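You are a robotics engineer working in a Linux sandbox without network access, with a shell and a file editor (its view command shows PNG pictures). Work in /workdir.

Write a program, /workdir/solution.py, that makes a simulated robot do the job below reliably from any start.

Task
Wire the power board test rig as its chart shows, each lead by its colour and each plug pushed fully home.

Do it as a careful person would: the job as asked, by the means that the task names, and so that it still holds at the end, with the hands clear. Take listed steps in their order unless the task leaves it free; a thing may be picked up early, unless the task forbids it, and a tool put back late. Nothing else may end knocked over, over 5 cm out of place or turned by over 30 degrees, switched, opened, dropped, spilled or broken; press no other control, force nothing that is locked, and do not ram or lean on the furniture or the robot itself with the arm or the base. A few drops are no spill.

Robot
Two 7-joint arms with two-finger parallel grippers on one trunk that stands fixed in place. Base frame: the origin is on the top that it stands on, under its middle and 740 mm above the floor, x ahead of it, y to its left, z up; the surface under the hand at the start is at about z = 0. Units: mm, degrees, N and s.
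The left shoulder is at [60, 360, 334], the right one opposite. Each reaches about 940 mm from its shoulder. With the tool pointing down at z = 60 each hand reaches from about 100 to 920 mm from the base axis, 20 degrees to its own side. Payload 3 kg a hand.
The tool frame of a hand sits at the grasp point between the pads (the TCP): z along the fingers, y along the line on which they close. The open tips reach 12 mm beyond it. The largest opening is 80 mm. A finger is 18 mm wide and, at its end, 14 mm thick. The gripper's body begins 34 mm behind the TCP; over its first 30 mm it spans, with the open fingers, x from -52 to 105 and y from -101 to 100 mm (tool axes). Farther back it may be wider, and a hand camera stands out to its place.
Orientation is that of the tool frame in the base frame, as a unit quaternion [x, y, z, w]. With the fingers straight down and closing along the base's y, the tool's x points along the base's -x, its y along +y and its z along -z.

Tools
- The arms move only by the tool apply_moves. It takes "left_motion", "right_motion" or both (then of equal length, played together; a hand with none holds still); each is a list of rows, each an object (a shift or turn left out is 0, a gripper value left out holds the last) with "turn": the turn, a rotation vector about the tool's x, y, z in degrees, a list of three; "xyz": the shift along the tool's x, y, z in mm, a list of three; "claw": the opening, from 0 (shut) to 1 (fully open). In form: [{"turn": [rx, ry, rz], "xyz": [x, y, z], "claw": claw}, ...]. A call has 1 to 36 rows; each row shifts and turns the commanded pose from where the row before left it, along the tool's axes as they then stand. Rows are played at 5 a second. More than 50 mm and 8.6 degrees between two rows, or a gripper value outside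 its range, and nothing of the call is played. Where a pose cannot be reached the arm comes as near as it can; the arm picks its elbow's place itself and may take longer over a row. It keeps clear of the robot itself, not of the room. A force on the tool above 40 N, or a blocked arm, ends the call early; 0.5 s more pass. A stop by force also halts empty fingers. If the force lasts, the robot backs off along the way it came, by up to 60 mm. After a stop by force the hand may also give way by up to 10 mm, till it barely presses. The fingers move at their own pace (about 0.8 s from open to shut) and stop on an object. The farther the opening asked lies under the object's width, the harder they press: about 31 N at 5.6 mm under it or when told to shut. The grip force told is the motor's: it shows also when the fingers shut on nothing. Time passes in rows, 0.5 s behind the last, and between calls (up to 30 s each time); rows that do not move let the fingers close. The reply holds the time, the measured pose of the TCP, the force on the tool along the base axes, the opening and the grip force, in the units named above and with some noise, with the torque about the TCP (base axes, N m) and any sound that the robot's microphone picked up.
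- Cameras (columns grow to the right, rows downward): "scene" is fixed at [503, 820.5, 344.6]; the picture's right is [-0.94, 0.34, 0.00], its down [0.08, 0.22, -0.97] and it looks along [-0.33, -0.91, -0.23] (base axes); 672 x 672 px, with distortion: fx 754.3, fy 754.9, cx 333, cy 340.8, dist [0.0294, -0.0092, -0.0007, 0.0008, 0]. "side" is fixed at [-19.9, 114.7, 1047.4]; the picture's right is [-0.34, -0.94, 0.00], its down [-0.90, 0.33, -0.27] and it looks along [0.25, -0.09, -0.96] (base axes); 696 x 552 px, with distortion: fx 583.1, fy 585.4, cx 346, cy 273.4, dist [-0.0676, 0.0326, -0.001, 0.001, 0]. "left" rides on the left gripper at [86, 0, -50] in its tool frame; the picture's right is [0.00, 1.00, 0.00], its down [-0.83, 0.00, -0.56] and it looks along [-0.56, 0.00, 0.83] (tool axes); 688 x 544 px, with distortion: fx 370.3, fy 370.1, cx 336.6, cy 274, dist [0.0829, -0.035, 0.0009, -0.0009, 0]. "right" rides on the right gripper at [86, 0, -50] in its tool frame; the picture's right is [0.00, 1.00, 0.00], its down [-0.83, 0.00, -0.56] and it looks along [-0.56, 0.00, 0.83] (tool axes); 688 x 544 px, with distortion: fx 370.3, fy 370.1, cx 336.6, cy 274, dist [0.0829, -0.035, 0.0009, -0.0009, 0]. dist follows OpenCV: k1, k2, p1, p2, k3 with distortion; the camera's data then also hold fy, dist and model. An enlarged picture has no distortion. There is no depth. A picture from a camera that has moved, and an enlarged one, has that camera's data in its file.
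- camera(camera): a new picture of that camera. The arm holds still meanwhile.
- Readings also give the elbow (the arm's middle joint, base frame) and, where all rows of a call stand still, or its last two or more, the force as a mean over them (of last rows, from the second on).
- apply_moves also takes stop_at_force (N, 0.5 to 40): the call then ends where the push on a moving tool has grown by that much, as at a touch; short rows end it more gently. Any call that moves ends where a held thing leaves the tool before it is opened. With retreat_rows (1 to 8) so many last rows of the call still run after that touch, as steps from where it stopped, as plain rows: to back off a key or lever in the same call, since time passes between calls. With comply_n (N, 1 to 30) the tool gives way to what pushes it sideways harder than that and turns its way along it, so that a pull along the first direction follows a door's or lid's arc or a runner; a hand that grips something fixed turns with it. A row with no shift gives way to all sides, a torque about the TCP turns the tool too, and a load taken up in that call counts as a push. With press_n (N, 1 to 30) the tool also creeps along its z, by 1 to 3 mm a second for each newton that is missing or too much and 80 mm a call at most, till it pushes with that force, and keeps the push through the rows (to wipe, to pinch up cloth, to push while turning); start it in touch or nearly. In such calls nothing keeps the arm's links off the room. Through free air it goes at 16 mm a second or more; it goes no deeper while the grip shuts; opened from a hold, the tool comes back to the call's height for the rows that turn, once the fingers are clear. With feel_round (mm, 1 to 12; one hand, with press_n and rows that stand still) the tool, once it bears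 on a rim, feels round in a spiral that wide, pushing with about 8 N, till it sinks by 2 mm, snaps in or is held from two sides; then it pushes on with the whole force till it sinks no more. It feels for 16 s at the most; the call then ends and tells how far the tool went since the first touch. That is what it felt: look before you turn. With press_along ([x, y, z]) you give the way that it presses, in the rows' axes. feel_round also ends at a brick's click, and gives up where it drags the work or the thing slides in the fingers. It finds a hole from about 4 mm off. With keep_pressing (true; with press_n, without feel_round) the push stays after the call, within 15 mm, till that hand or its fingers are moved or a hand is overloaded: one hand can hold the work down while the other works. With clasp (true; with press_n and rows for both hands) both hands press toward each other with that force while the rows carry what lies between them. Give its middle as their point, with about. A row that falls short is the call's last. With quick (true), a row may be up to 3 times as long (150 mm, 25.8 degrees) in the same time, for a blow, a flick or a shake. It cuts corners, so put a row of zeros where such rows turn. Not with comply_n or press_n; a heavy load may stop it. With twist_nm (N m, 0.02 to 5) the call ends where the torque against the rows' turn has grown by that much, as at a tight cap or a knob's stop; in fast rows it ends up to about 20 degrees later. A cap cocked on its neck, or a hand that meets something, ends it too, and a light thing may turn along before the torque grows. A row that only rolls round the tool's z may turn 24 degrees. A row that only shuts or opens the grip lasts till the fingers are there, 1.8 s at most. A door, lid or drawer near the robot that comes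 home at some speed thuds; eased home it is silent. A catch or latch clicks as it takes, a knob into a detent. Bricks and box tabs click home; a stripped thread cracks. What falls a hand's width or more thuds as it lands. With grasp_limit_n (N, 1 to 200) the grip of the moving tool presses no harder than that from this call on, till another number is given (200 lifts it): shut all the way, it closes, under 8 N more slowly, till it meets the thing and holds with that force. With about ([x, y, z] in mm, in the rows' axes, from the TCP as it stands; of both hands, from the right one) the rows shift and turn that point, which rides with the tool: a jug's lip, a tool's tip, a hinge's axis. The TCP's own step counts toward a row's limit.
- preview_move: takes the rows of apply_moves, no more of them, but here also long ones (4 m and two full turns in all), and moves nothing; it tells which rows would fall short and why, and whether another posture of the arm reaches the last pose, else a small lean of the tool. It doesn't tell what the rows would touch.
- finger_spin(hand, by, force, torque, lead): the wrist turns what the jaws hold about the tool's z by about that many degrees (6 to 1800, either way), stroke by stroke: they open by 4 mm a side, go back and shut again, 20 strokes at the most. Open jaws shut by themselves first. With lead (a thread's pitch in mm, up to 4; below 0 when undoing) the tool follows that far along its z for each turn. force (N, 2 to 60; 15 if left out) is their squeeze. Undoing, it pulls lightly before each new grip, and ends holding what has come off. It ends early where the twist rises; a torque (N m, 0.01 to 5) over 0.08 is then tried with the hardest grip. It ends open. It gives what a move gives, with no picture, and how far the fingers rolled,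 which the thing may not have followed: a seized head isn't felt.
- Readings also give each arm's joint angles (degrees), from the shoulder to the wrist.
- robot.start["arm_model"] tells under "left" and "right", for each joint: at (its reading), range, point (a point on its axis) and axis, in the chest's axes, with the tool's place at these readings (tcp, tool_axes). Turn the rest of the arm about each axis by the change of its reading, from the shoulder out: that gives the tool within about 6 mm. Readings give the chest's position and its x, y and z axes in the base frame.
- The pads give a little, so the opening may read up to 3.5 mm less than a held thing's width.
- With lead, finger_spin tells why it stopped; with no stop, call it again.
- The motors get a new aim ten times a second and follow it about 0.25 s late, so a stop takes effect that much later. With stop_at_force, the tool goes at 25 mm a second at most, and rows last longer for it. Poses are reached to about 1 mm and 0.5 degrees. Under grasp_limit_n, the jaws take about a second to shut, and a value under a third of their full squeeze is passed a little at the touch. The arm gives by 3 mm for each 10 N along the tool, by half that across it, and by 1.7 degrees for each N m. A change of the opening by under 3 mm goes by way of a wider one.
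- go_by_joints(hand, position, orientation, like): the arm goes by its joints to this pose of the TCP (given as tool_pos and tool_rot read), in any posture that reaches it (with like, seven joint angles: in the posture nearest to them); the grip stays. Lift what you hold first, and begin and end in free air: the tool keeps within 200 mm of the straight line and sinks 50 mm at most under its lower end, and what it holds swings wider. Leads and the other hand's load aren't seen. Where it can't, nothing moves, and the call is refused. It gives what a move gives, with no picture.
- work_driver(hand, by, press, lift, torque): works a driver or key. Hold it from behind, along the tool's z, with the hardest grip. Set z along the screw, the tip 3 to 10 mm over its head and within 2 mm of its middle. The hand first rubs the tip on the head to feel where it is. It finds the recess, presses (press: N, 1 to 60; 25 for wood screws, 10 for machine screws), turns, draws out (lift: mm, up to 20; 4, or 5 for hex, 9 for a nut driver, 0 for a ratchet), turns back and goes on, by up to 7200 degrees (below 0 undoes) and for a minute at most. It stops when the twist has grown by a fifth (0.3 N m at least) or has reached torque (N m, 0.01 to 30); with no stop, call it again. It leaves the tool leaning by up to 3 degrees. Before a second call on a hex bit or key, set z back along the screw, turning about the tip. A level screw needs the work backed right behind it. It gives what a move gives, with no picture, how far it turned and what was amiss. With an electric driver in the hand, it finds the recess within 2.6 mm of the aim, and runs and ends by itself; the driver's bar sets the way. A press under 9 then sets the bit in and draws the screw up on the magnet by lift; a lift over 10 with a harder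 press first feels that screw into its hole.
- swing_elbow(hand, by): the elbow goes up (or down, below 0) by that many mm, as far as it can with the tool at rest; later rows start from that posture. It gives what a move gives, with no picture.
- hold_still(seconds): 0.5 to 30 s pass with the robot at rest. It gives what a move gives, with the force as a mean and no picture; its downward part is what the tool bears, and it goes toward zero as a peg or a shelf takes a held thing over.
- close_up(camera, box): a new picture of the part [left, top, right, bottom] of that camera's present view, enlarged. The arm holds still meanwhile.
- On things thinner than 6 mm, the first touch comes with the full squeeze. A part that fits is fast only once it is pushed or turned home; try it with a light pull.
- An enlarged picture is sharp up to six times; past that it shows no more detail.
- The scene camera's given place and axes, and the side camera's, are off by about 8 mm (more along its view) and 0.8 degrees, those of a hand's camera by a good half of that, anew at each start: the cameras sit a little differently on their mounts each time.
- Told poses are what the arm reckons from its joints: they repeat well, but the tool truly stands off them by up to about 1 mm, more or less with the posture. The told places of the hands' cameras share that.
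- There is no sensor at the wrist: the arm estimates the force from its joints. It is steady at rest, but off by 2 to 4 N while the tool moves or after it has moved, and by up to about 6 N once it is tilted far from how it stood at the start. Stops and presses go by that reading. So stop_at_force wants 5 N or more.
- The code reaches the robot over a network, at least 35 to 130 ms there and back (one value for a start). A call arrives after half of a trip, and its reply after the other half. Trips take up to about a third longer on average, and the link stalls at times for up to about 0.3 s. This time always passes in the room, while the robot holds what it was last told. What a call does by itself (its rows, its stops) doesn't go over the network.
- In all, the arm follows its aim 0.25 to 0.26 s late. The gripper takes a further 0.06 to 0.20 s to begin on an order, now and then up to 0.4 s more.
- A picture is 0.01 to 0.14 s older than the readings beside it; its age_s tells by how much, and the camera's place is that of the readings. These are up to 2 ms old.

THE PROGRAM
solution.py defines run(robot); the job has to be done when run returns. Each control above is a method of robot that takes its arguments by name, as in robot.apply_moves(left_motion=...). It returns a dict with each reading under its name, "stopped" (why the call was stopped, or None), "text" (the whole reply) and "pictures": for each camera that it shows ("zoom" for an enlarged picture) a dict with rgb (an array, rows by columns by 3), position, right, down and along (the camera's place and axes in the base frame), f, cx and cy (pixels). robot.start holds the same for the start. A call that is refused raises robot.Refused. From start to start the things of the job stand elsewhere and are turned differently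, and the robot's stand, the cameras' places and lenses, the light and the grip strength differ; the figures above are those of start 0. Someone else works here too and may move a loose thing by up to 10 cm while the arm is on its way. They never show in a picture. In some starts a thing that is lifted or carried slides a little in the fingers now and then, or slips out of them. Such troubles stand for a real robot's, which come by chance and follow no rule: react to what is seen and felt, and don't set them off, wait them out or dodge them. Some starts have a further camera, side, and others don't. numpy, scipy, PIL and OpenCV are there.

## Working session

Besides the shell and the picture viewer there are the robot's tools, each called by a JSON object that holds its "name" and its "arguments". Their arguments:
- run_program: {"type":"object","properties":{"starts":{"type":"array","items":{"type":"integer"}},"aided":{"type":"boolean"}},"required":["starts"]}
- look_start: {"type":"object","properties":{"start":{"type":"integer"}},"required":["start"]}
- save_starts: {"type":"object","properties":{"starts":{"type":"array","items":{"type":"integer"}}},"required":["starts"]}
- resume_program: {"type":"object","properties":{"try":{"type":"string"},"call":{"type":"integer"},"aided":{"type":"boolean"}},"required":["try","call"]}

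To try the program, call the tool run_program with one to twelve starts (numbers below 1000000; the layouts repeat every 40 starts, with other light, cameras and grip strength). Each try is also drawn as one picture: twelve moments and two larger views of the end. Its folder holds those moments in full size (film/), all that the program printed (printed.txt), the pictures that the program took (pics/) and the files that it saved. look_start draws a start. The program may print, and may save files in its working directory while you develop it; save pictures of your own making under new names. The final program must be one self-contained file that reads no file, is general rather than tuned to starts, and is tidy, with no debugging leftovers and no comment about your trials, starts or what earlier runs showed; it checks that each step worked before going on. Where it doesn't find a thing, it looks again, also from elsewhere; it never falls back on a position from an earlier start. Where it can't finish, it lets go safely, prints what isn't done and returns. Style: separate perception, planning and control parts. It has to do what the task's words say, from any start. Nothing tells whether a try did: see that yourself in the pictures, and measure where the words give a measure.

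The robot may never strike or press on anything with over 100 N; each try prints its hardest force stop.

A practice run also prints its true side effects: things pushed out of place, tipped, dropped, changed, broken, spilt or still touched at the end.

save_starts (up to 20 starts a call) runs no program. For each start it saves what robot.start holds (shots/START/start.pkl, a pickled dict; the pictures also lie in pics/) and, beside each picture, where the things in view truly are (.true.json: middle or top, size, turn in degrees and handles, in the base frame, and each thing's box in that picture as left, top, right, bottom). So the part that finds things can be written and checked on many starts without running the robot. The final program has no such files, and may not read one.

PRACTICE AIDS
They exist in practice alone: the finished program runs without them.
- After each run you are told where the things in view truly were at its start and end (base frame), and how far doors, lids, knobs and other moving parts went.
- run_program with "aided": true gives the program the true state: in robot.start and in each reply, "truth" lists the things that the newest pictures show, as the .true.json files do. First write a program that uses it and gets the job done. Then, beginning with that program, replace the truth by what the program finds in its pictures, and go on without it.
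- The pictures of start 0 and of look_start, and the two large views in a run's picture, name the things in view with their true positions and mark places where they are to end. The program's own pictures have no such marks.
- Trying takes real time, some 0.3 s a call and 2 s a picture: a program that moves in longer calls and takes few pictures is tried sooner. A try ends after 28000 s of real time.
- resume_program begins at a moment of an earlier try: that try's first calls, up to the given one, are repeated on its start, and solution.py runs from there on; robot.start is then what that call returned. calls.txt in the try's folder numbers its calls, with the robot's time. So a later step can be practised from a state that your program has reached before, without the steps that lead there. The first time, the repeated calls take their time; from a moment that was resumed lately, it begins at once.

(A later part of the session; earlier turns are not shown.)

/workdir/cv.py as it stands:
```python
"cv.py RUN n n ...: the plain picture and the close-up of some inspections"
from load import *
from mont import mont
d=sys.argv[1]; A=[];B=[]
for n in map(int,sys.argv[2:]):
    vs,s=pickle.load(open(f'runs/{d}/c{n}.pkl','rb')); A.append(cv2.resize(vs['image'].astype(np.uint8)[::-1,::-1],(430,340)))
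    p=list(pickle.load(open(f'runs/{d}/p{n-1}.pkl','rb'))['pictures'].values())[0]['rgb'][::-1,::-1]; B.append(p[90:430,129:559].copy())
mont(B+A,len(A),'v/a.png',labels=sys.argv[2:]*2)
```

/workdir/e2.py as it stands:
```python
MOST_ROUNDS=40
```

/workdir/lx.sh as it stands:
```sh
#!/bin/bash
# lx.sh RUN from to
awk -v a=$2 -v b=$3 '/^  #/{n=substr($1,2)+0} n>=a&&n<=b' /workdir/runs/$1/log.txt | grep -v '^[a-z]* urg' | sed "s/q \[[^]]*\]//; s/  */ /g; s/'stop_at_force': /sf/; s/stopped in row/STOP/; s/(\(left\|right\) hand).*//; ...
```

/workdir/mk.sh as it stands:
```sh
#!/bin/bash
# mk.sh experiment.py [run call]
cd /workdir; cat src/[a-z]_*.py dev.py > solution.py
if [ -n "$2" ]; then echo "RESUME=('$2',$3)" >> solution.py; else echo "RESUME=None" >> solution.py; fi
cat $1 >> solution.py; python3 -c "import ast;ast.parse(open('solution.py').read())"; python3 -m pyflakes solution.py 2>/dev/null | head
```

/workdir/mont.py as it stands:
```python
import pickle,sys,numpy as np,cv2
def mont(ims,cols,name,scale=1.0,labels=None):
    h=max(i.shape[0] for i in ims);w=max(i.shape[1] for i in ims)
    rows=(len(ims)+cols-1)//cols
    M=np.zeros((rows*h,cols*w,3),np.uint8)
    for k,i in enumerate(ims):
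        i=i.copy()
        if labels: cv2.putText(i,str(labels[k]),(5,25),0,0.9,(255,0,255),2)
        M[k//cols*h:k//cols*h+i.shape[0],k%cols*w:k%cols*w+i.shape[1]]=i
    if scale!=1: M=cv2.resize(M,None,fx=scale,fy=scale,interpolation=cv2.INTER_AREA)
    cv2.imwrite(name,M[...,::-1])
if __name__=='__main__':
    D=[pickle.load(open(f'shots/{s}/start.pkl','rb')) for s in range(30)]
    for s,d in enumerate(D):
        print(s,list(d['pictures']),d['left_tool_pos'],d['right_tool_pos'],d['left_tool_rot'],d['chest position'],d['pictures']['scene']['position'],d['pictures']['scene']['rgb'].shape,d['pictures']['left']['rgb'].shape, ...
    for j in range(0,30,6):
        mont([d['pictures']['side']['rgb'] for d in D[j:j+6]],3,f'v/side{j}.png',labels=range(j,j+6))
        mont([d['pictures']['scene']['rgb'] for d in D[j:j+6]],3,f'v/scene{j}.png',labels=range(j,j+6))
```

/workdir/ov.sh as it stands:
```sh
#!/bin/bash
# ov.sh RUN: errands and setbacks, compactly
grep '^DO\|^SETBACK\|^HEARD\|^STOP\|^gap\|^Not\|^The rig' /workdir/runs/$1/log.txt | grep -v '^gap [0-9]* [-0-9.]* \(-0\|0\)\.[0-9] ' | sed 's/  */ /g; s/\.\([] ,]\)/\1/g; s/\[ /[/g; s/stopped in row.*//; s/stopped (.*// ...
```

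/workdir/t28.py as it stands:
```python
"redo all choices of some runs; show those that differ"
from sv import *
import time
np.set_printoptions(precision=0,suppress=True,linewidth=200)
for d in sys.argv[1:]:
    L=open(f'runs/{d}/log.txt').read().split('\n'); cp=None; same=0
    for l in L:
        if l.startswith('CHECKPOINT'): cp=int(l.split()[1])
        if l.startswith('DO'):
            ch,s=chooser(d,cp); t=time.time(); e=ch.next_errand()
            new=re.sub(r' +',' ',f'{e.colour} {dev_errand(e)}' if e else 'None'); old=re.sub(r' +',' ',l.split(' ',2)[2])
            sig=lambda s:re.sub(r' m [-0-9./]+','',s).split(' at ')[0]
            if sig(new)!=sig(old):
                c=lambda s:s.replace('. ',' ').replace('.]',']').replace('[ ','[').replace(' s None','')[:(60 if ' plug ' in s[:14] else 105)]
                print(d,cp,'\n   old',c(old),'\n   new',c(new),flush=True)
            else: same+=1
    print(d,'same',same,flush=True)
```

{"name": "resume_program", "arguments": {"try": "045_start43", "call": 615}}

```text
start 43: the program ran to its end; ended at 1968 s after 289 calls; force stops 7, the hardest at 40 N; side effects: none; picture: runs/046_start43/film.png
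truly, at the start (base frame, mm): red test lead middle [158.0, 56.0, 4.0]; red banana plug middle [118.0, 189.0, 6.0], turned -171.0 degrees; red banana plug middle [269.0, 28.0, 16.0], turned 125.0 degrees; yellow test lead middle [221.0, 95.0, 2.0]; yellow banana plug middle [224.0, 247.0, 6.0], turned -6.0 degrees; yellow banana plug middle [218.0, -57.0, 6.0], turned -6.0 degrees; black test lead middle [256.0, -8.0, 2.0]; black banana plug middle [273.0, 198.0, 6.0], turned -7.0 degrees; black banana plug middle [239.0, -214.0, 6.0], turned -7.0 degrees; blue test lead middle [172.0, -79.0, 7.0]; blue banana plug middle [155.0, 71.0, 6.0], turned -165.0 degrees; blue banana plug middle [200.0, -228.0, 6.0], turned 14.0 degrees; green test lead middle [260.0, -126.0, 2.0]; green banana plug middle [277.0, 25.0, 6.0], turned -54.0 degrees; green banana plug middle [243.0, -277.0, 6.0], turned -11.0 degrees; wiring chart middle [598.0, -9.0, 133.0], turned -89.0 degrees
truly, at the end (base frame, mm): red test lead middle [197.0, 144.0, 4.0]; red banana plug middle [60.0, 160.0, 6.0], turned 89.0 degrees; red banana plug middle [278.0, 42.0, 7.0], turned -150.0 degrees; yellow test lead middle [328.0, 36.0, 56.0]; yellow banana plug middle [358.0, 66.0, 49.0], turned -176.0 degrees; yellow banana plug middle [358.0, -5.0, 49.0], turned -85.0 degrees; black test lead middle [373.0, 55.0, 68.0]; black banana plug middle [358.0, 188.0, 49.0], turned -179.0 degrees; black banana plug middle [358.0, -43.0, 49.0], turned 30.0 degrees; blue test lead middle [328.0, -102.0, 56.0]; blue banana plug middle [278.0, 25.0, 6.0], turned -150.0 degrees; blue banana plug middle [358.0, -190.0, 49.0], turned 0.0 degrees; green test lead middle [343.0, -150.0, 52.0]; green banana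 plug middle [271.0, -31.0, 6.0], turned -149.0 degrees; green banana plug middle [358.0, -234.0, 49.0], turned -2.0 degrees
```

```bash
cd /workdir && ./ov.sh 046_start43 | grep -v look_from; ./lx.sh 046_start43 615 720 | cut -c1-130
```

```text
  ! 626 push_again>push_home>make_sure_of_hold the fingers stand 0.0 mm apart, which is not what they should hold
gap 633 -6.0 None 0.90 []
640 yellow plug left 0.88 [215 -60] s 4 at [223 -39 13 70 0] to [288 -5 71 180 -10]
  ! 673 plug_in forced miss
683 yellow drag left 0.95 [241 -46] at [215 4 12 30 0] to [220 33 18 30 0]
STOP 695 
710 yellow plug left 0.83 [246 -18] s 4 at [229 -4 13 140 0] to [288 -5 71 180 -10]
gap 745 -6.0 2.0 0.89 []
gap 766 -6.0 2.6 0.98 []
gap 787 -6.0 1.6 0.76 []
gap 791 -6.0 2.8 0.83 []
gap 795 -6.0 2.0 0.90 []
827 red drag right 0.34 [296 -59] at [222 146 12 150 0] to [112 146 18 150 0]
853 red drag right 0.61 [55 188] at [114 154 12 330 0] to [217 116 18 330 0]
881 red drag right 0.54 [337 32] at [304 89 12 110 0] to [249 89 18 110 0]
Not done: the red plug of socket 1 from the left is not in; the red plug of socket 3 from the left is not in.
 #616 l 1 [296.0, -179.5, 289.5] F [-2.0, -0.7, -2.8] w 19.7
 #617 go_by l 0 [329.1, -5.2, 224.7] F [-1.3, -1.6, -0.4] w 19.7
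 #618 l 24 {sf18.0} [359.0, -5.2, 70.1] F [-0.1, -1.2, -3.1] w 19.7
 #619 l 1 [358.8, -5.2, 70.0] F [0.7, -1.8, -3.9] w 14.7
 #620 l 5 {sf18.0} [340.7, -5.9, 70.8] F [-0.5, -0.7, -0.8] w 14.7
 #621 l 6 {sf18.0} [340.3, -5.9, 56.3] F [0.4, 0.1, 0.0] w 14.7
 #622 l 12 {sf18.0} [341.6, 28.6, 55.0] F [-1.1, -2.9, -0.8] w 14.7
 #623 l 13 {sf18.0} [340.1, -4.7, 70.2] F [-0.2, -0.8, -2.0] w 14.7
 #624 l 1 [340.1, -5.0, 70.1] F [1.2, -0.1, -2.3] w 16.6
 #625 l 5 {sf18.0} [358.6, -6.0, 70.1] F [-0.1, -2.3, -2.3] w 16.6
 #626 l 2 {'grasp_limit_n': 200.0} [358.5, -6.1, 70.0] F [-0.3, -1.7, -1.5] w 0.0
SETBACK 626 push_again>push_home>make_sure_of_hold the fingers stand 0.0 mm apart, which is not what they should hold
 #627 l 1 [358.5, -6.1, 70.0] F [0.0, -1.7, -1.8] w 20.0
 #628 l 23 {sf9.0} [357.1, -5.7, 340.7] F [-2.1, -1.0, -1.9] w 20.0
 #629 l 1 [357.1, -5.8, 340.7] F [-1.9, -0.9, -1.7] w 20.0
 #630 go_by l 0 [207.6, -5.5, 258.6] F [-1.0, -1.3, -3.2] w 20.0
 #631 hold_ r 0 [489.8, -329.8, 540.1] F [-2.1, 0.4, 2.2] w 20.3
 #632 camera left
 #633 close_up left
gap 633 -6.0 None 0.90 []
CHECKPOINT 633 [1, 3, 5, 6, 7, 8, 9] t 1378.2 cpu 3
 #634 go_by l 0 [296.2, -180.4, 289.4] F [-1.2, -1.4, -1.1] w 20.0
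 #635 hold_ r 0 [490.0, -329.9, 540.1] F [-1.5, -1.4, 1.5] w 20.3
 #636 camera left
 #637 go_by l 0 [295.9, 150.0, 289.4] F [-1.6, 0.2, -1.1] w 20.0
 #638 hold_ r 0 [489.9, -330.0, 540.1] F [-0.9, -1.8, 1.3] w 20.3
 #639 camera left
 #640 go_by l 0 [489.6, 330.6, 540.1] F [0.2, -2.6, -1.6] w 20.0
DO 640 yellow plug left m 0.88/0.74 plug [215. -60.] s 4 at [223. -39. 13. 70. 0.] to [288. -5. 71. 180. -10.]
 #641 l 1 [489.6, 330.3, 539.9] F [-0.2, -2.0, -0.6] w 17.0
 #642 go_by l 0 [297.3, -67.0, 225.1] F [-1.2, 0.5, -1.5] w 17.0
 #643 hold_ r 0 [489.9, -330.0, 540.1] F [-1.7, -1.7, 1.8] w 20.3
 #644 camera left
 #645 l 3 [222.7, -38.6, 224.4] F [-1.1, -1.5, -2.1] w 17.0
 #646 l 9 {sf18.0} [222.5, -40.1, 98.9] F [-0.6, 0.3, -0.1] w 17.0
 #647 hold_ r 0 [489.9, -329.9, 540.1] F [-2.0, -1.8, 1.3] w 20.3
 #648 camera left
fit [214. -59.2 5.5] [-39.2 -92. 0. ] 0.75 
 #649 l 10 {sf14} [222.7, -38.6, 30.8] F [-0.1, -0.7, -0.4] w 17.0
 #650 l 6 {sf14} [222.6, -38.6, 13.8] F [-2.8, -1.9, -1.6] w 17.0
 #651 l 2 {'grasp_limit_n': 200.0} [222.6, -38.6, 13.7] F [-1.7, -1.6, -1.5] w 10.6
 #652 l 5 {sf18.0} [222.3, -37.9, 63.7] F [-0.3, 0.1, -2.8] w 10.6
 #653 l 11 {sf18.0} [232.6, 0.6, 103.2] F [-2.1, -0.7, -1.6] w 10.6
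 #654 l 5 {sf18.0} [264.1, 19.6, 83.3] F [-1.0, -2.0, -1.8] w 10.6
 #655 l 4 {sf18.0} [289.6, -5.7, 71.8] F [-0.2, 0.0, -0.8] w 10.6
 #656 l 4 {sf18.0} [288.5, -5.7, 36.8] F [-0.9, -1.2, -1.8] w 10.6
 #657 l 18 {sf5} [302.3, -6.2, 37.4] F [-2.1, -0.5, -1.6] w 10.6 STOP 12 
slid -0.8
 #658 l 2 {'grasp_limit_n': 10.0} [302.1, -6.3, 37.3] F [-1.7, 0.1, -0.1] w 11.0
 #659 l 34 {sf18.0} [342.4, -6.0, 80.7] F [-3.9, -0.4, -2.6] w 11.0
 #660 l 2 {'grasp_limit_n': 200.0} [342.7, -5.9, 80.7] F [-0.8, -0.1, -2.0] w 10.6
 #661 l 10 {sf13} [365.9, -5.6, 95.6] F [-1.0, -0.7, -0.6] w 10.6
 #662 l 2 {sf18.0} [361.9, -5.2, 105.0] F [0.6, -0.4, -2.7] w 10.6
 #663 l 8 {sf18.0} [281.8, -5.1, 106.1] F [-0.8, -2.2, -1.6] w 10.6
 #664 l 8 {sf18.0} [234.6, -65.5, 87.2] F [0.8, 0.2, -2.6] w 10.6
 #665 l 6 {sf18.0} [259.5, -65.8, 55.0] F [0.9, -1.0, -0.2] w 10.6
 #666 l 13 {sf5} [259.3, -65.3, 46.5] F [0.8, -0.8, -0.7] w 10.6 STOP 8 
 #667 l 2 {'grasp_limit_n': 10.0} [259.4, -65.3, 46.5] F [0.9, -1.5, -0.5] w 11.0
 #668 l 21 {sf18.0} [225.2, -65.0, 18.6] F [0.6, 0.2, 1.9] w 11.0
 #669 l 1 [225.1, -65.9, 17.1] F [-0.7, -0.2, -1.9] w 70.2
 #670 l 5 {sf9.0} [224.9, -15.3, 22.4] F [-1.0, 0.2, -3.1] w 70.2
 #671 l 2 {sf9.0} [210.9, -15.1, 25.4] F [-0.8, 2.1, -0.9] w 70.2
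 #672 l 11 {sf9.0} [211.2, -14.3, 154.8] F [-0.1, -0.2, -1.2] w 70.2
 #673 l 2 {'grasp_limit_n': 10.0} [211.2, -14.3, 154.9] F [-1.5, -0.5, -2.5] w 0.0
SETBACK 673 plug_in forced miss
 #674 l 1 [211.2, -14.3, 154.9] F [-1.4, -0.6, -2.5] w 20.0
 #675 l 16 {sf9.0} [210.5, -14.5, 340.7] F [0.0, -1.1, -2.4] w 20.0
 #676 l 1 [210.6, -14.7, 340.5] F [0.4, -1.0, -1.8] w 20.0
CHECKPOINT 676 [1, 3, 5, 6, 7, 8, 9] t 1483.5 cpu 10
 #677 go_by l 0 [296.2, -180.4, 289.2] F [-1.1, 0.3, -2.2] w 20.0
 #678 hold_ r 0 [490.0, -330.0, 540.1] F [-2.1, -0.2, 2.6] w 20.3
 #679 camera left
 #680 go_by l 0 [296.3, 150.4, 290.3] F [0.3, 0.6, -1.6] w 20.0
 #681 hold_ r 0 [489.9, -329.7, 540.1] F [-1.8, -0.1, 1.6] w 20.3
 #682 camera left
 #683 go_by l 0 [490.5, 330.9, 540.4] F [-0.9, 0.4, -2.2] w 20.0
DO 683 yellow drag left m 0.95/0.95 plug [241. -46.] s None at [215. 4. 12. 30. 0.] to [220. 33. 18. 30. 0.]
 #684 l 1 [490.4, 330.4, 540.1] F [-0.1, 0.1, -2.3] w 17.0
 #685 go_by l 0 [448.8, 74.6, 381.1] F [-1.1, -0.3, -2.3] w 17.0
 #686 go_by l 0 [254.7, -65.1, 225.0] F [0.1, 0.0, -2.1] w 17.0
 #687 hold_ r 0 [490.0, -329.8, 540.1] F [-2.7, -0.2, 0.9] w 20.3
 #688 camera left
 #689 l 3 [214.8, 4.0, 224.8] F [-1.1, 0.0, -1.7] w 17.0
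 #690 l 9 {sf18.0} [214.8, 4.2, 96.6] F [-1.1, 0.0, -0.5] w 17.0
 #691 hold_ r 0 [489.9, -329.9, 540.1] F [-1.8, -0.1, 0.6] w 20.3
 #692 camera left
rod [215.5 2.9 2.2] 30 [ 0.5 -0.9 0. ] 0.90
 #693 l 10 {sf14} [216.0, 2.9, 30.1] F [0.1, -0.1, -2.1] w 17.0
 #694 l 7 {sf14} [215.2, 3.0, 12.6] F [-1.6, 0.6, 2.1] w 17.0
 #695 l 2 {'grasp_limit_n': 200.0} [214.9, 2.8, 12.6] F [-0.4, 0.1, -0.8] w 6.1 STOP 1 
STOP 695 STOP 1 
 #696 l 2 {'grasp_limit_n': 200.0} [214.9, 2.8, 12.6] F [-0.6, 0.3, -1.0] w 1.9
 #697 l 7 {sf12} [219.8, 32.3, 18.3] F [-0.2, 0.4, -1.8] w 1.9
 #698 l 1 [219.8, 32.3, 18.3] F [-0.3, 0.5, -1.7] w 20.0
 #699 l 1 {sf9.0} [220.3, 32.3, 26.3] F [-0.7, -1.9, -2.1] w 20.0
 #700 l 1 [220.3, 32.3, 26.1] F [-1.0, -1.7, -2.1] w 70.1
 #701 l 27 {sf9.0} [219.9, 33.0, 339.8] F [-0.3, -0.1, -2.3] w 70.1
 #702 l 1 [219.9, 33.0, 339.6] F [-0.2, -0.8, -2.0] w 20.0
CHECKPOINT 702 [1, 3, 5, 6, 7, 8, 9] t 1536.4 cpu 12
 #703 go_by l 0 [260.8, -67.7, 340.3] F [-0.3, 0.2, -2.2] w 20.0
 #704 go_by l 0 [295.8, -179.9, 289.4] F [-1.6, -1.2, -2.3] w 20.0
 #705 hold_ r 0 [489.9, -329.9, 540.1] F [-0.9, -0.1, 0.8] w 20.3
 #706 camera left
 #707 go_by l 0 [295.9, 150.0, 289.8] F [-1.4, 0.6, -2.2] w 20.0
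 #708 hold_ r 0 [489.9, -330.0, 540.1] F [-0.4, -0.3, 0.2] w 20.3
 #709 camera left
 #710 go_by l 0 [490.5, 329.7, 539.1] F [0.1, -0.5, -1.6] w 20.0
DO 710 yellow plug left m 0.83/0.75 plug [246. -18.] s 4 at [229. -4. 13. 140. 0.] to [288. -5. 71. 180. -10.]
 #711 l 1 [490.5, 329.7, 539.2] F [0.6, -0.7, -1.9] w 17.0
 #712 go_by l 0 [281.0, 57.3, 224.4] F [0.9, -0.3, -1.7] w 17.0
 #713 hold_ r 0 [490.0, -329.9, 540.1] F [-1.3, -2.2, 0.2] w 20.3
 #714 camera left
 #715 l 3 [228.4, -3.9, 225.3] F [-0.3, -1.5, -1.8] w 17.0
 #716 l 9 {sf18.0} [229.9, -3.9, 98.7] F [-0.5, -0.6, -2.2] w 17.0
 #717 hold_ r 0 [489.9, -329.9, 540.1] F [-0.7, -0.9, 1.8] w 20.3
 #718 camera left
fit [245.4 -18.2 5.5] [ 79. -61.4 0. ] 0.74 
 #719 l 10 {sf14} [227.5, -4.4, 30.9] F [0.0, -0.1, -2.4] w 17.0
 #720 l 6 {sf14} [228.3, -5.3, 13.7] F [0.7, 0.6, -0.6] w 17.0
```

```bash
cd /workdir && ./lx.sh 046_start43 732 822 | grep -v "hold_\|camera\|go_by" | cut -c1-110; python3 cv.py 046_start43 745 766 795 $(grep '^gap' runs/046_start43/log.txt | tail -1 | cut -d' ' -f2)
```

```text
 #732 l 3 {'press_n': 20, 'feel_round': 6} [364.2, -5.4, 75.4] F [-0.1, -0.2, 2.3] w 10.6 STOP 3 
insert [-3. 0.5 -0.6] ok
 #733 l 1 [364.2, -5.3, 75.5] F [0.5, -0.5, -1.9] w 16.5
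 #734 l 2 {sf18.0} [358.9, -5.5, 70.0] F [0.4, 0.8, -2.1] w 16.5
 #735 l 2 {'grasp_limit_n': 200.0} [359.0, -5.7, 69.5] F [0.1, 0.8, -1.3] w 10.7
 #736 l 10 {sf24} [359.1, -6.0, 68.5] F [-2.1, 0.4, 2.9] w 10.7 snap STOP 8 
 #737 l 1 [359.0, -6.0, 68.4] F [-1.2, -1.1, -2.6] w 19.7
 #738 l 2 {sf9.0} [379.0, -5.6, 67.2] F [-0.2, -0.3, -1.4] w 19.7
push [20.2 0.3 -3.3]
 #739 l 1 [379.0, -5.6, 67.2] F [-0.5, -0.5, -1.8] w 19.7
 #740 l 23 {sf9.0} [379.7, -6.2, 340.5] F [-0.9, -1.3, -1.6] w 19.7
 #741 l 1 [379.6, -6.1, 340.1] F [-1.6, -0.4, -1.2] w 19.7
 #745 close_up left
gap 745 -6.0 2.0 0.89 []
 #746 l 1 [208.1, -6.0, 259.2] F [0.6, 1.2, 0.3] w 19.7
 #748 l 24 {sf18.0} [358.2, -6.7, 70.8] F [-2.4, -0.5, -1.2] w 19.7
 #749 l 1 [358.1, -6.6, 70.9] F [-2.6, -0.2, -0.8] w 14.7
 #750 l 5 {sf18.0} [341.6, -6.3, 70.3] F [-0.9, 1.2, -1.3] w 14.7
 #751 l 5 {sf18.0} [341.1, -6.5, 57.8] F [-0.9, -1.6, 6.7] w 14.6
 #752 l 12 {sf18.0} [340.2, -21.3, 57.8] F [-1.1, 0.7, 2.1] w 14.9 STOP 8 
 #753 l 8 {sf18.0} [341.2, -6.2, 69.6] F [-0.9, 0.6, -1.4] w 14.7
 #754 l 1 [341.1, -6.2, 69.5] F [-1.1, 1.2, -1.6] w 16.6
 #755 l 5 {sf18.0} [358.8, -5.9, 70.8] F [-1.9, -0.1, -2.3] w 16.6
 #756 l 2 {'grasp_limit_n': 200.0} [358.9, -5.7, 70.8] F [-0.7, 0.6, -2.4] w 11.2
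 #757 l 11 {sf24} [359.5, -5.8, 70.7] F [-2.1, 2.1, 3.4] w 11.2 STOP 9 
 #758 l 1 [359.5, -5.7, 70.6] F [-1.5, -0.2, -1.4] w 20.2
 #759 l 2 {sf9.0} [378.1, -5.8, 69.0] F [-0.4, -0.6, -1.8] w 20.2
push [19.3 0.1 -1.5]
 #760 l 1 [378.0, -6.0, 69.2] F [-0.2, -0.8, -2.7] w 20.2
 #761 l 23 {sf9.0} [379.8, -6.0, 339.8] F [0.2, 0.1, -2.4] w 20.2
 #762 l 1 [379.7, -5.9, 339.6] F [0.0, 0.3, -2.1] w 20.2
 #766 close_up left
gap 766 -6.0 2.6 0.98 []
 #767 l 1 [207.8, -5.7, 258.5] F [-0.8, -0.1, -3.1] w 20.2
 #769 l 24 {sf18.0} [358.5, -5.4, 70.1] F [-2.2, -1.0, -4.0] w 20.2
 #770 l 1 [358.3, -5.6, 70.2] F [-1.9, 0.4, -3.5] w 15.2
 #771 l 5 {sf18.0} [377.1, -6.3, 70.7] F [-2.6, -0.1, -0.8] w 15.2
 #772 l 6 {sf18.0} [377.3, -6.0, 57.8] F [-0.8, 0.2, 2.0] w 15.0
 #773 l 15 {sf18.0} [338.7, -6.0, 57.4] F [5.9, -0.2, 5.2] w 15.2
 #774 l 14 {sf18.0} [372.9, -5.8, 66.4] F [-1.7, 0.0, -0.3] w 15.2
 #775 l 1 [373.4, -5.7, 66.4] F [-0.8, -0.7, -2.0] w 17.1
 #776 l 4 {sf18.0} [358.2, -6.3, 71.3] F [0.4, 0.3, -2.1] w 17.1
 #777 l 2 {'grasp_limit_n': 200.0} [358.6, -6.1, 71.3] F [0.8, 1.3, -1.8] w 11.2
 #778 l 12 {sf24} [359.5, -5.8, 70.3] F [-0.7, 1.0, 2.6] w 11.0 STOP 9 
 #779 l 1 [359.5, -5.8, 70.2] F [-0.4, -0.1, -1.4] w 20.2
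 #780 l 2 {sf9.0} [378.5, -5.5, 68.9] F [-2.6, -0.6, -2.4] w 20.0
push [19.7 0.4 -1.6]
 #781 l 1 [378.6, -5.6, 69.2] F [-2.8, -1.0, -1.9] w 20.0
 #782 l 23 {sf9.0} [379.2, -5.3, 340.4] F [-1.8, 1.6, -1.4] w 20.2
 #783 l 1 [378.7, -5.5, 340.1] F [-1.3, 1.2, -1.5] w 20.2
 #787 close_up left
gap 787 -6.0 1.6 0.76 []
 #791 close_up left
gap 791 -6.0 2.8 0.83 []
 #795 close_up left
gap 795 -6.0 2.0 0.90 []
 #796 l 1 [235.5, -76.4, 275.5] F [-0.4, 0.6, -2.9] w 20.2
 #798 l 24 {sf18.0} [358.9, -4.9, 69.8] F [-1.5, 0.6, -2.3] w 20.2
 #799 l 1 [358.9, -4.9, 69.8] F [-1.1, 0.3, -2.7] w 15.0
 #800 l 5 {sf18.0} [340.8, -6.9, 71.1] F [1.0, 1.1, -3.4] w 15.0
 #801 l 6 {sf18.0} [340.9, -5.5, 57.8] F [-1.3, -0.2, 3.2] w 15.2
 #802 l 13 {sf18.0} [358.5, -5.1, 57.8] F [-2.0, 1.7, 0.3] w 14.9 STOP 9 
 #803 l 9 {sf18.0} [341.5, -7.1, 69.9] F [-0.6, -0.1, -1.6] w 15.0
 #804 l 1 [341.5, -7.0, 69.8] F [-1.3, -0.7, -1.6] w 17.1
 #805 l 5 {sf18.0} [358.4, -6.0, 70.1] F [-0.1, -0.9, -2.7] w 17.1
 #806 l 2 {'grasp_limit_n': 200.0} [358.5, -5.7, 71.1] F [-0.3, -0.5, -2.1] w 10.9
 #807 l 12 {sf24} [358.9, -5.6, 68.2] F [-2.2, 1.5, 1.9] w 10.9 STOP 9 
 #808 l 1 [358.9, -5.5, 68.2] F [-1.0, 0.8, -0.8] w 19.7
 #809 l 2 {sf9.0} [378.5, -5.3, 67.6] F [-1.9, 0.5, -1.8] w 19.8
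push [19.7 0.6 -2.9]
 #810 l 1 [378.4, -5.4, 67.6] F [-1.9, 0.4, -1.7] w 19.8
 #811 l 23 {sf9.0} [380.2, -5.2, 340.8] F [-0.9, 1.4, -1.0] w 19.8
 #812 l 1 [380.1, -5.1, 340.7] F [-0.9, 1.6, -1.1] w 19.8
 #816 close_up left
gap 816 -6.0 0.4 0.84 []
 #820 close_up left
gap 820 -6.0 0.2 0.86 []
CHECKPOINT 820 [1, 3, 4, 5, 6, 7, 8, 9] t 1778.5 cpu 22
```

View /workdir/v/a.png

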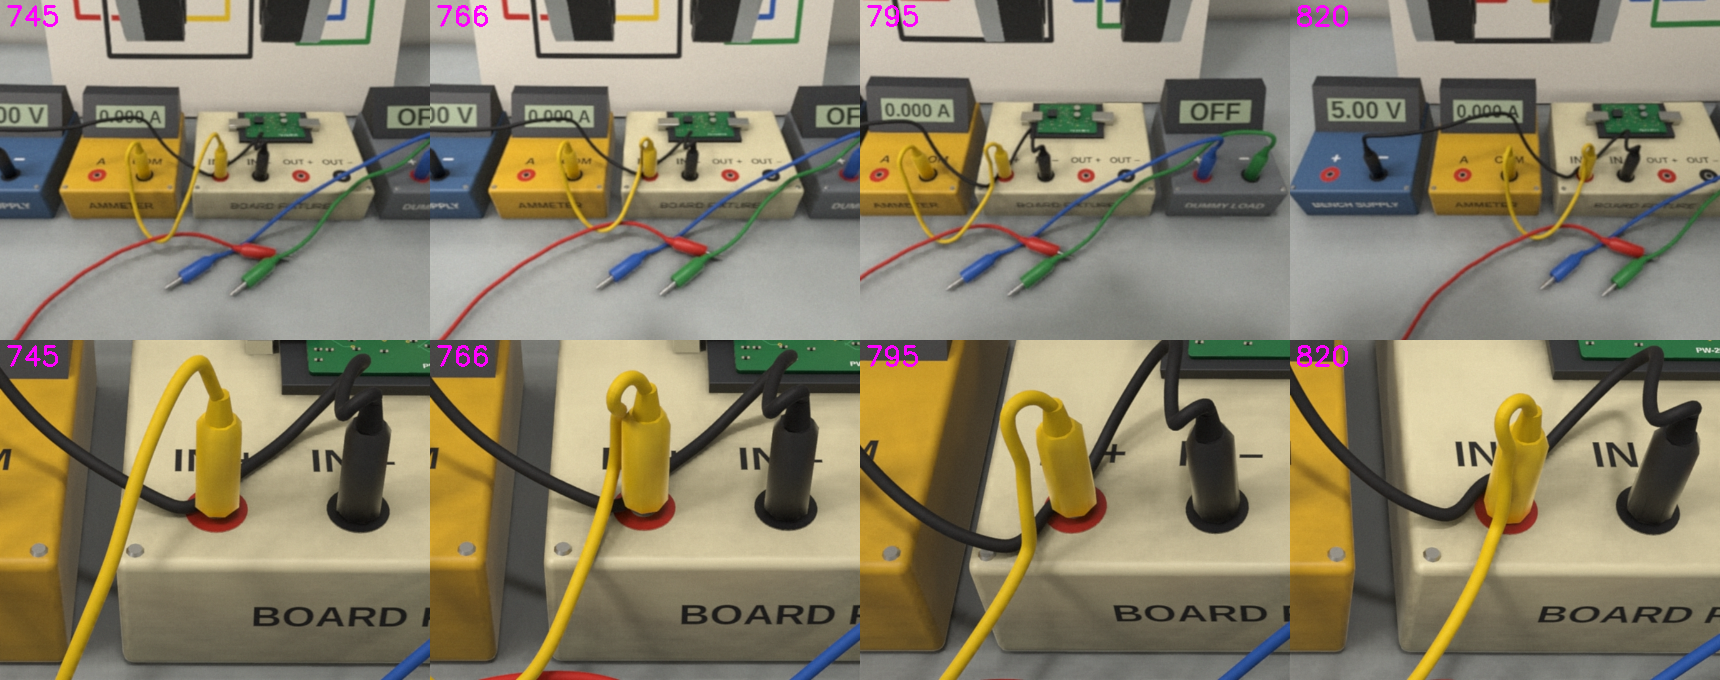

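```bash
cd /workdir && ./mk.sh e2.py && (timeout 150 python3 t28.py 045_start44 > o1.txt 2>&1 & timeout 150 python3 t28.py 045_start42 > o2.txt 2>&1; wait); cut -c1-125 o1.txt | head -48; cut -c1-125 o2.txt | head -40
```

```text
045_start44 118 
   old green plug left m 0.85/0.67 plug [245 63] s 7 at [237 42 13  
   new green drag left m 0.58/0.58 plug [201 -252] at [209 -156 12 260 0] to [251 -121 18 260 0]
045_start44 261 
   old green drag left m 0.41/0.41 plug [208 -232] at [215 5 12 25 0] to [242 53 18 25 0] 
   new green drag right m 0.62/0.62 plug [208 -232] at [215 5 12 60 0] to [160 100 18 60 0]
045_start44 308 
   old green plug right m 0.43/0.25 plug [234 140] s 7 at [214 133  
   new blue drag left m 0.77/0.77 plug [195 -329] at [189 -251 14 55 15] to [214 -108 20 55 15]
045_start44 353 
   old blue drag left m 0.80/0.80 plug [172 -5] at [179 -80 12 90 0] to [193 -159 18 90 0] 
   new blue drag right m 0.72/0.72 plug [172 -5] at [176 -56 12 315 0] to [201 87 18 315 0]
045_start44 374 
   old blue drag left m 0.80/0.80 plug [188 -85] at [194 -158 12 90 0] to [189 -187 18 90 0] 
   new red drag right m 0.25/0.25 plug [46 109] at [48 97 14 100 15] to [193 97 20 100 15]
045_start44 395 
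   old red drag right m 0.25/0.25 plug [46 109] at [50 97 14 65 15] to [186 146 20 65 15] 
   new blue drag left m 0.35/0.95 plug [186 -112] at [190 -189 12 90 0] to [176 -110 18 90 0]
045_start44 439 
   old red drag left m 0.41/0.41 plug [81 -150] at [86 -137 12 70 0] to [161 -165 18 70 0] 
   new blue drag left m 0.35/0.95 plug [188 -116] at [191 -186 12 90 0] to [177 -107 18 90 0]
045_start44 549 
   old green unplug left m -0.10/0.00 plug [308 -169] s 7 at [308 -169 70 180 -6] to [209 -90 43 180 6] 
   new blue drag left m 0.37/0.97 plug [182 -111] at [186 -175 12 90 0] to [172 -96 18 90 0]
045_start44 667 
   old green drag right m 0.85/0.85 plug [156 154] at [204 154 12 190 0] to [209 124 18 190 0] 
   new blue drag left m 0.29/0.89 plug [171 -126] at [170 -190 12 90 0] to [156 -111 18 90 0]
045_start44 689 
   old green plug left m -0.04/0.41 plug [197 108] s 7 at [179 118  
   new blue drag left m 0.23/0.83 plug [172 -125] at [170 -194 12 90 0] to [189 -85 18 90 0]
045_start44 782 
   old green plug right m -0.53/0.36 plug [195 109] s 7 at [177 119 
   new blue drag left m 0.28/0.88 plug [172 -124] at [170 -194 14 90 15] to [156 -116 20 90 15]
045_start44 822 
   old green drag right m 0.83/0.83 plug [146 130] at [225 126 12 180 0] to [230 97 18 180 0] 
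   new blue drag left m 0.35/0.95 plug [172 -125] at [170 -186 12 90 0] to [189 -78 18 90 0]
045_start44 843 
   old green rake right m 0.95/0.95 plug [189 104] at [207 113 13 180 0] to [178 113 13 180 0] 
   new green drag right m 0.97/0.97 plug [189 104] at [231 166 12 180 0] to [226 196 18 180 0]
045_start44 885 
   old green drag right m 0.79/0.79 plug [184 68] at [211 200 12 180 0] to [239 210 18 180 0] 
   new blue drag left m 0.32/0.92 plug [172 -125] at [170 -188 12 90 0] to [189 -79 18 90 0]
045_start44 927 
   old green rake right m 0.76/0.76 plug [200 82] at [239 91 13 180 0] to [210 91 13 180 0] 
   new green drag right m 0.70/0.70 plug [200 82] at [210 91 12 -140 0] to [195 65 18 -140 0]
045_start44 970 
   old green drag right m 0.77/0.77 plug [168 89] at [182 91 12 -170 0] to [176 121 18 -170 0] 
   new blue drag left m 0.29/0.89 plug [172 -126] at [170 -190 12 90 0] to [156 -111 18 90 0]
045_start42 279 
   old yellow plug right m 0.70/0.74 plug [151 152] s 3 at [147 130 
   new yellow plug left m 0.83/0.67 plug [165 -171] s 4 at [165 -14
045_start42 365 
   old red drag left m 0.87/0.87 plug [233 5] at [204 40 12 140 0] to [209 10 18 140 0] 
   new blue plug left m 0.78/0.52 plug [182 65] s 6 at [205 65 13 -
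045_start42 389 
   old blue plug right m 0.94/0.53 plug [176 71] s 6 at [199 67 13  
   new blue plug left m 0.80/0.52 plug [176 71] s 6 at [199 67 13 -
045_start42 410 
   old yellow plug right m 0.43/0.77 plug [235 95] s 3 at [243 74 1 
   new blue plug left m 0.38/0.71 plug [185 -156] s 8 at [200 -139 
045_start42 480 
   old blue drag left m 0.71/0.71 plug [111 -128] at [118 -140 12 300 0] to [158 -71 18 300 0] 
   new blue plug left m 0.92/0.47 plug [111 -128] s 6 at [122 -146 
045_start42 503 
   old blue plug right m 0.58/-0.25 plug [159 -60] s 6 at [159 -82  
   new blue plug left m 0.93/0.47 plug [159 -60] s 6 at [159 -82 13
045_start42 549 
   old yellow rake left m 0.50/0.50 plug [280 87] at [267 50 13 180 0] to [231 50 13 180 0] 
   new yellow drag right m 0.58/0.58 plug [280 87] at [245 50 12 120 0] to [184 101 18 120 0]
045_start42 620 
   old yellow drag right m 0.20/0.67 plug [328 67] at [206 80 12 30 0] to [145 131 18 30 0] 
   new yellow plug right m 0.14/0.57 plug [243 63] s 4 at [229 46 1
045_start42 772 
   old yellow drag right m 0.35/0.35 plug [117 104] at [166 162 12 0 0] to [251 92 18 0 0] 
   new red drag left m 0.45/1.05 plug [246 -22] at [191 18 12 140 0] to [253 -34 18 140 0]
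045_start42 858 
   old yellow drag right m 0.27/0.27 plug [119 107] at [172 140 12 150 0] to [234 89 18 150 0] 
   new red drag left m 0.45/1.05 plug [246 -23] at [191 18 12 140 0] to [253 -34 18 140 0]
045_start42 942 
   old red drag right m 0.33/0.33 plug [-4 190] at [41 159 12 295 0] to [186 159 18 295 0] 
   new yellow plug right m 0.14/0.72 plug [142 91] s 3 at [142 114 
045_start42 967 
   old red drag right m 0.84/0.84 plug [273 14] at [189 2 12 330 0] to [203 81 18 330 0] 
   new red drag left m 0.93/0.93 plug [273 14] at [189 2 12 330 0] to [166 -17 18 330 0]
045_start42 991 
   old red drag right m 0.60/0.60 plug [179 259] at [131 160 12 270 0] to [216 89 18 270 0] 
   new red drag left m 0.35/0.35 plug [179 259] at [186 64 14 140 -15] to [200 -15 20 140 -15]
045_start42 1014 
```

```bash
cd /workdir && cp -r src src_047 && ./mk.sh e2.py && tail -3 solution.py && ls runs | sed 's/.*start//' | sort -n | uniq | tr '\n' ' '
```

```text
    except Exception: print(traceback.format_exc()); builtins.print('EXC',traceback.format_exc().splitlines()[-1])
RESUME=None
MOST_ROUNDS=40
0 1 2 3 4 5 6 7 8 9 10 11 12 13 14 15 16 17 18 19 20 21 22 23 24 25 26 27 28 29 40 42 43 44 46 47 48 51 52 55 
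```

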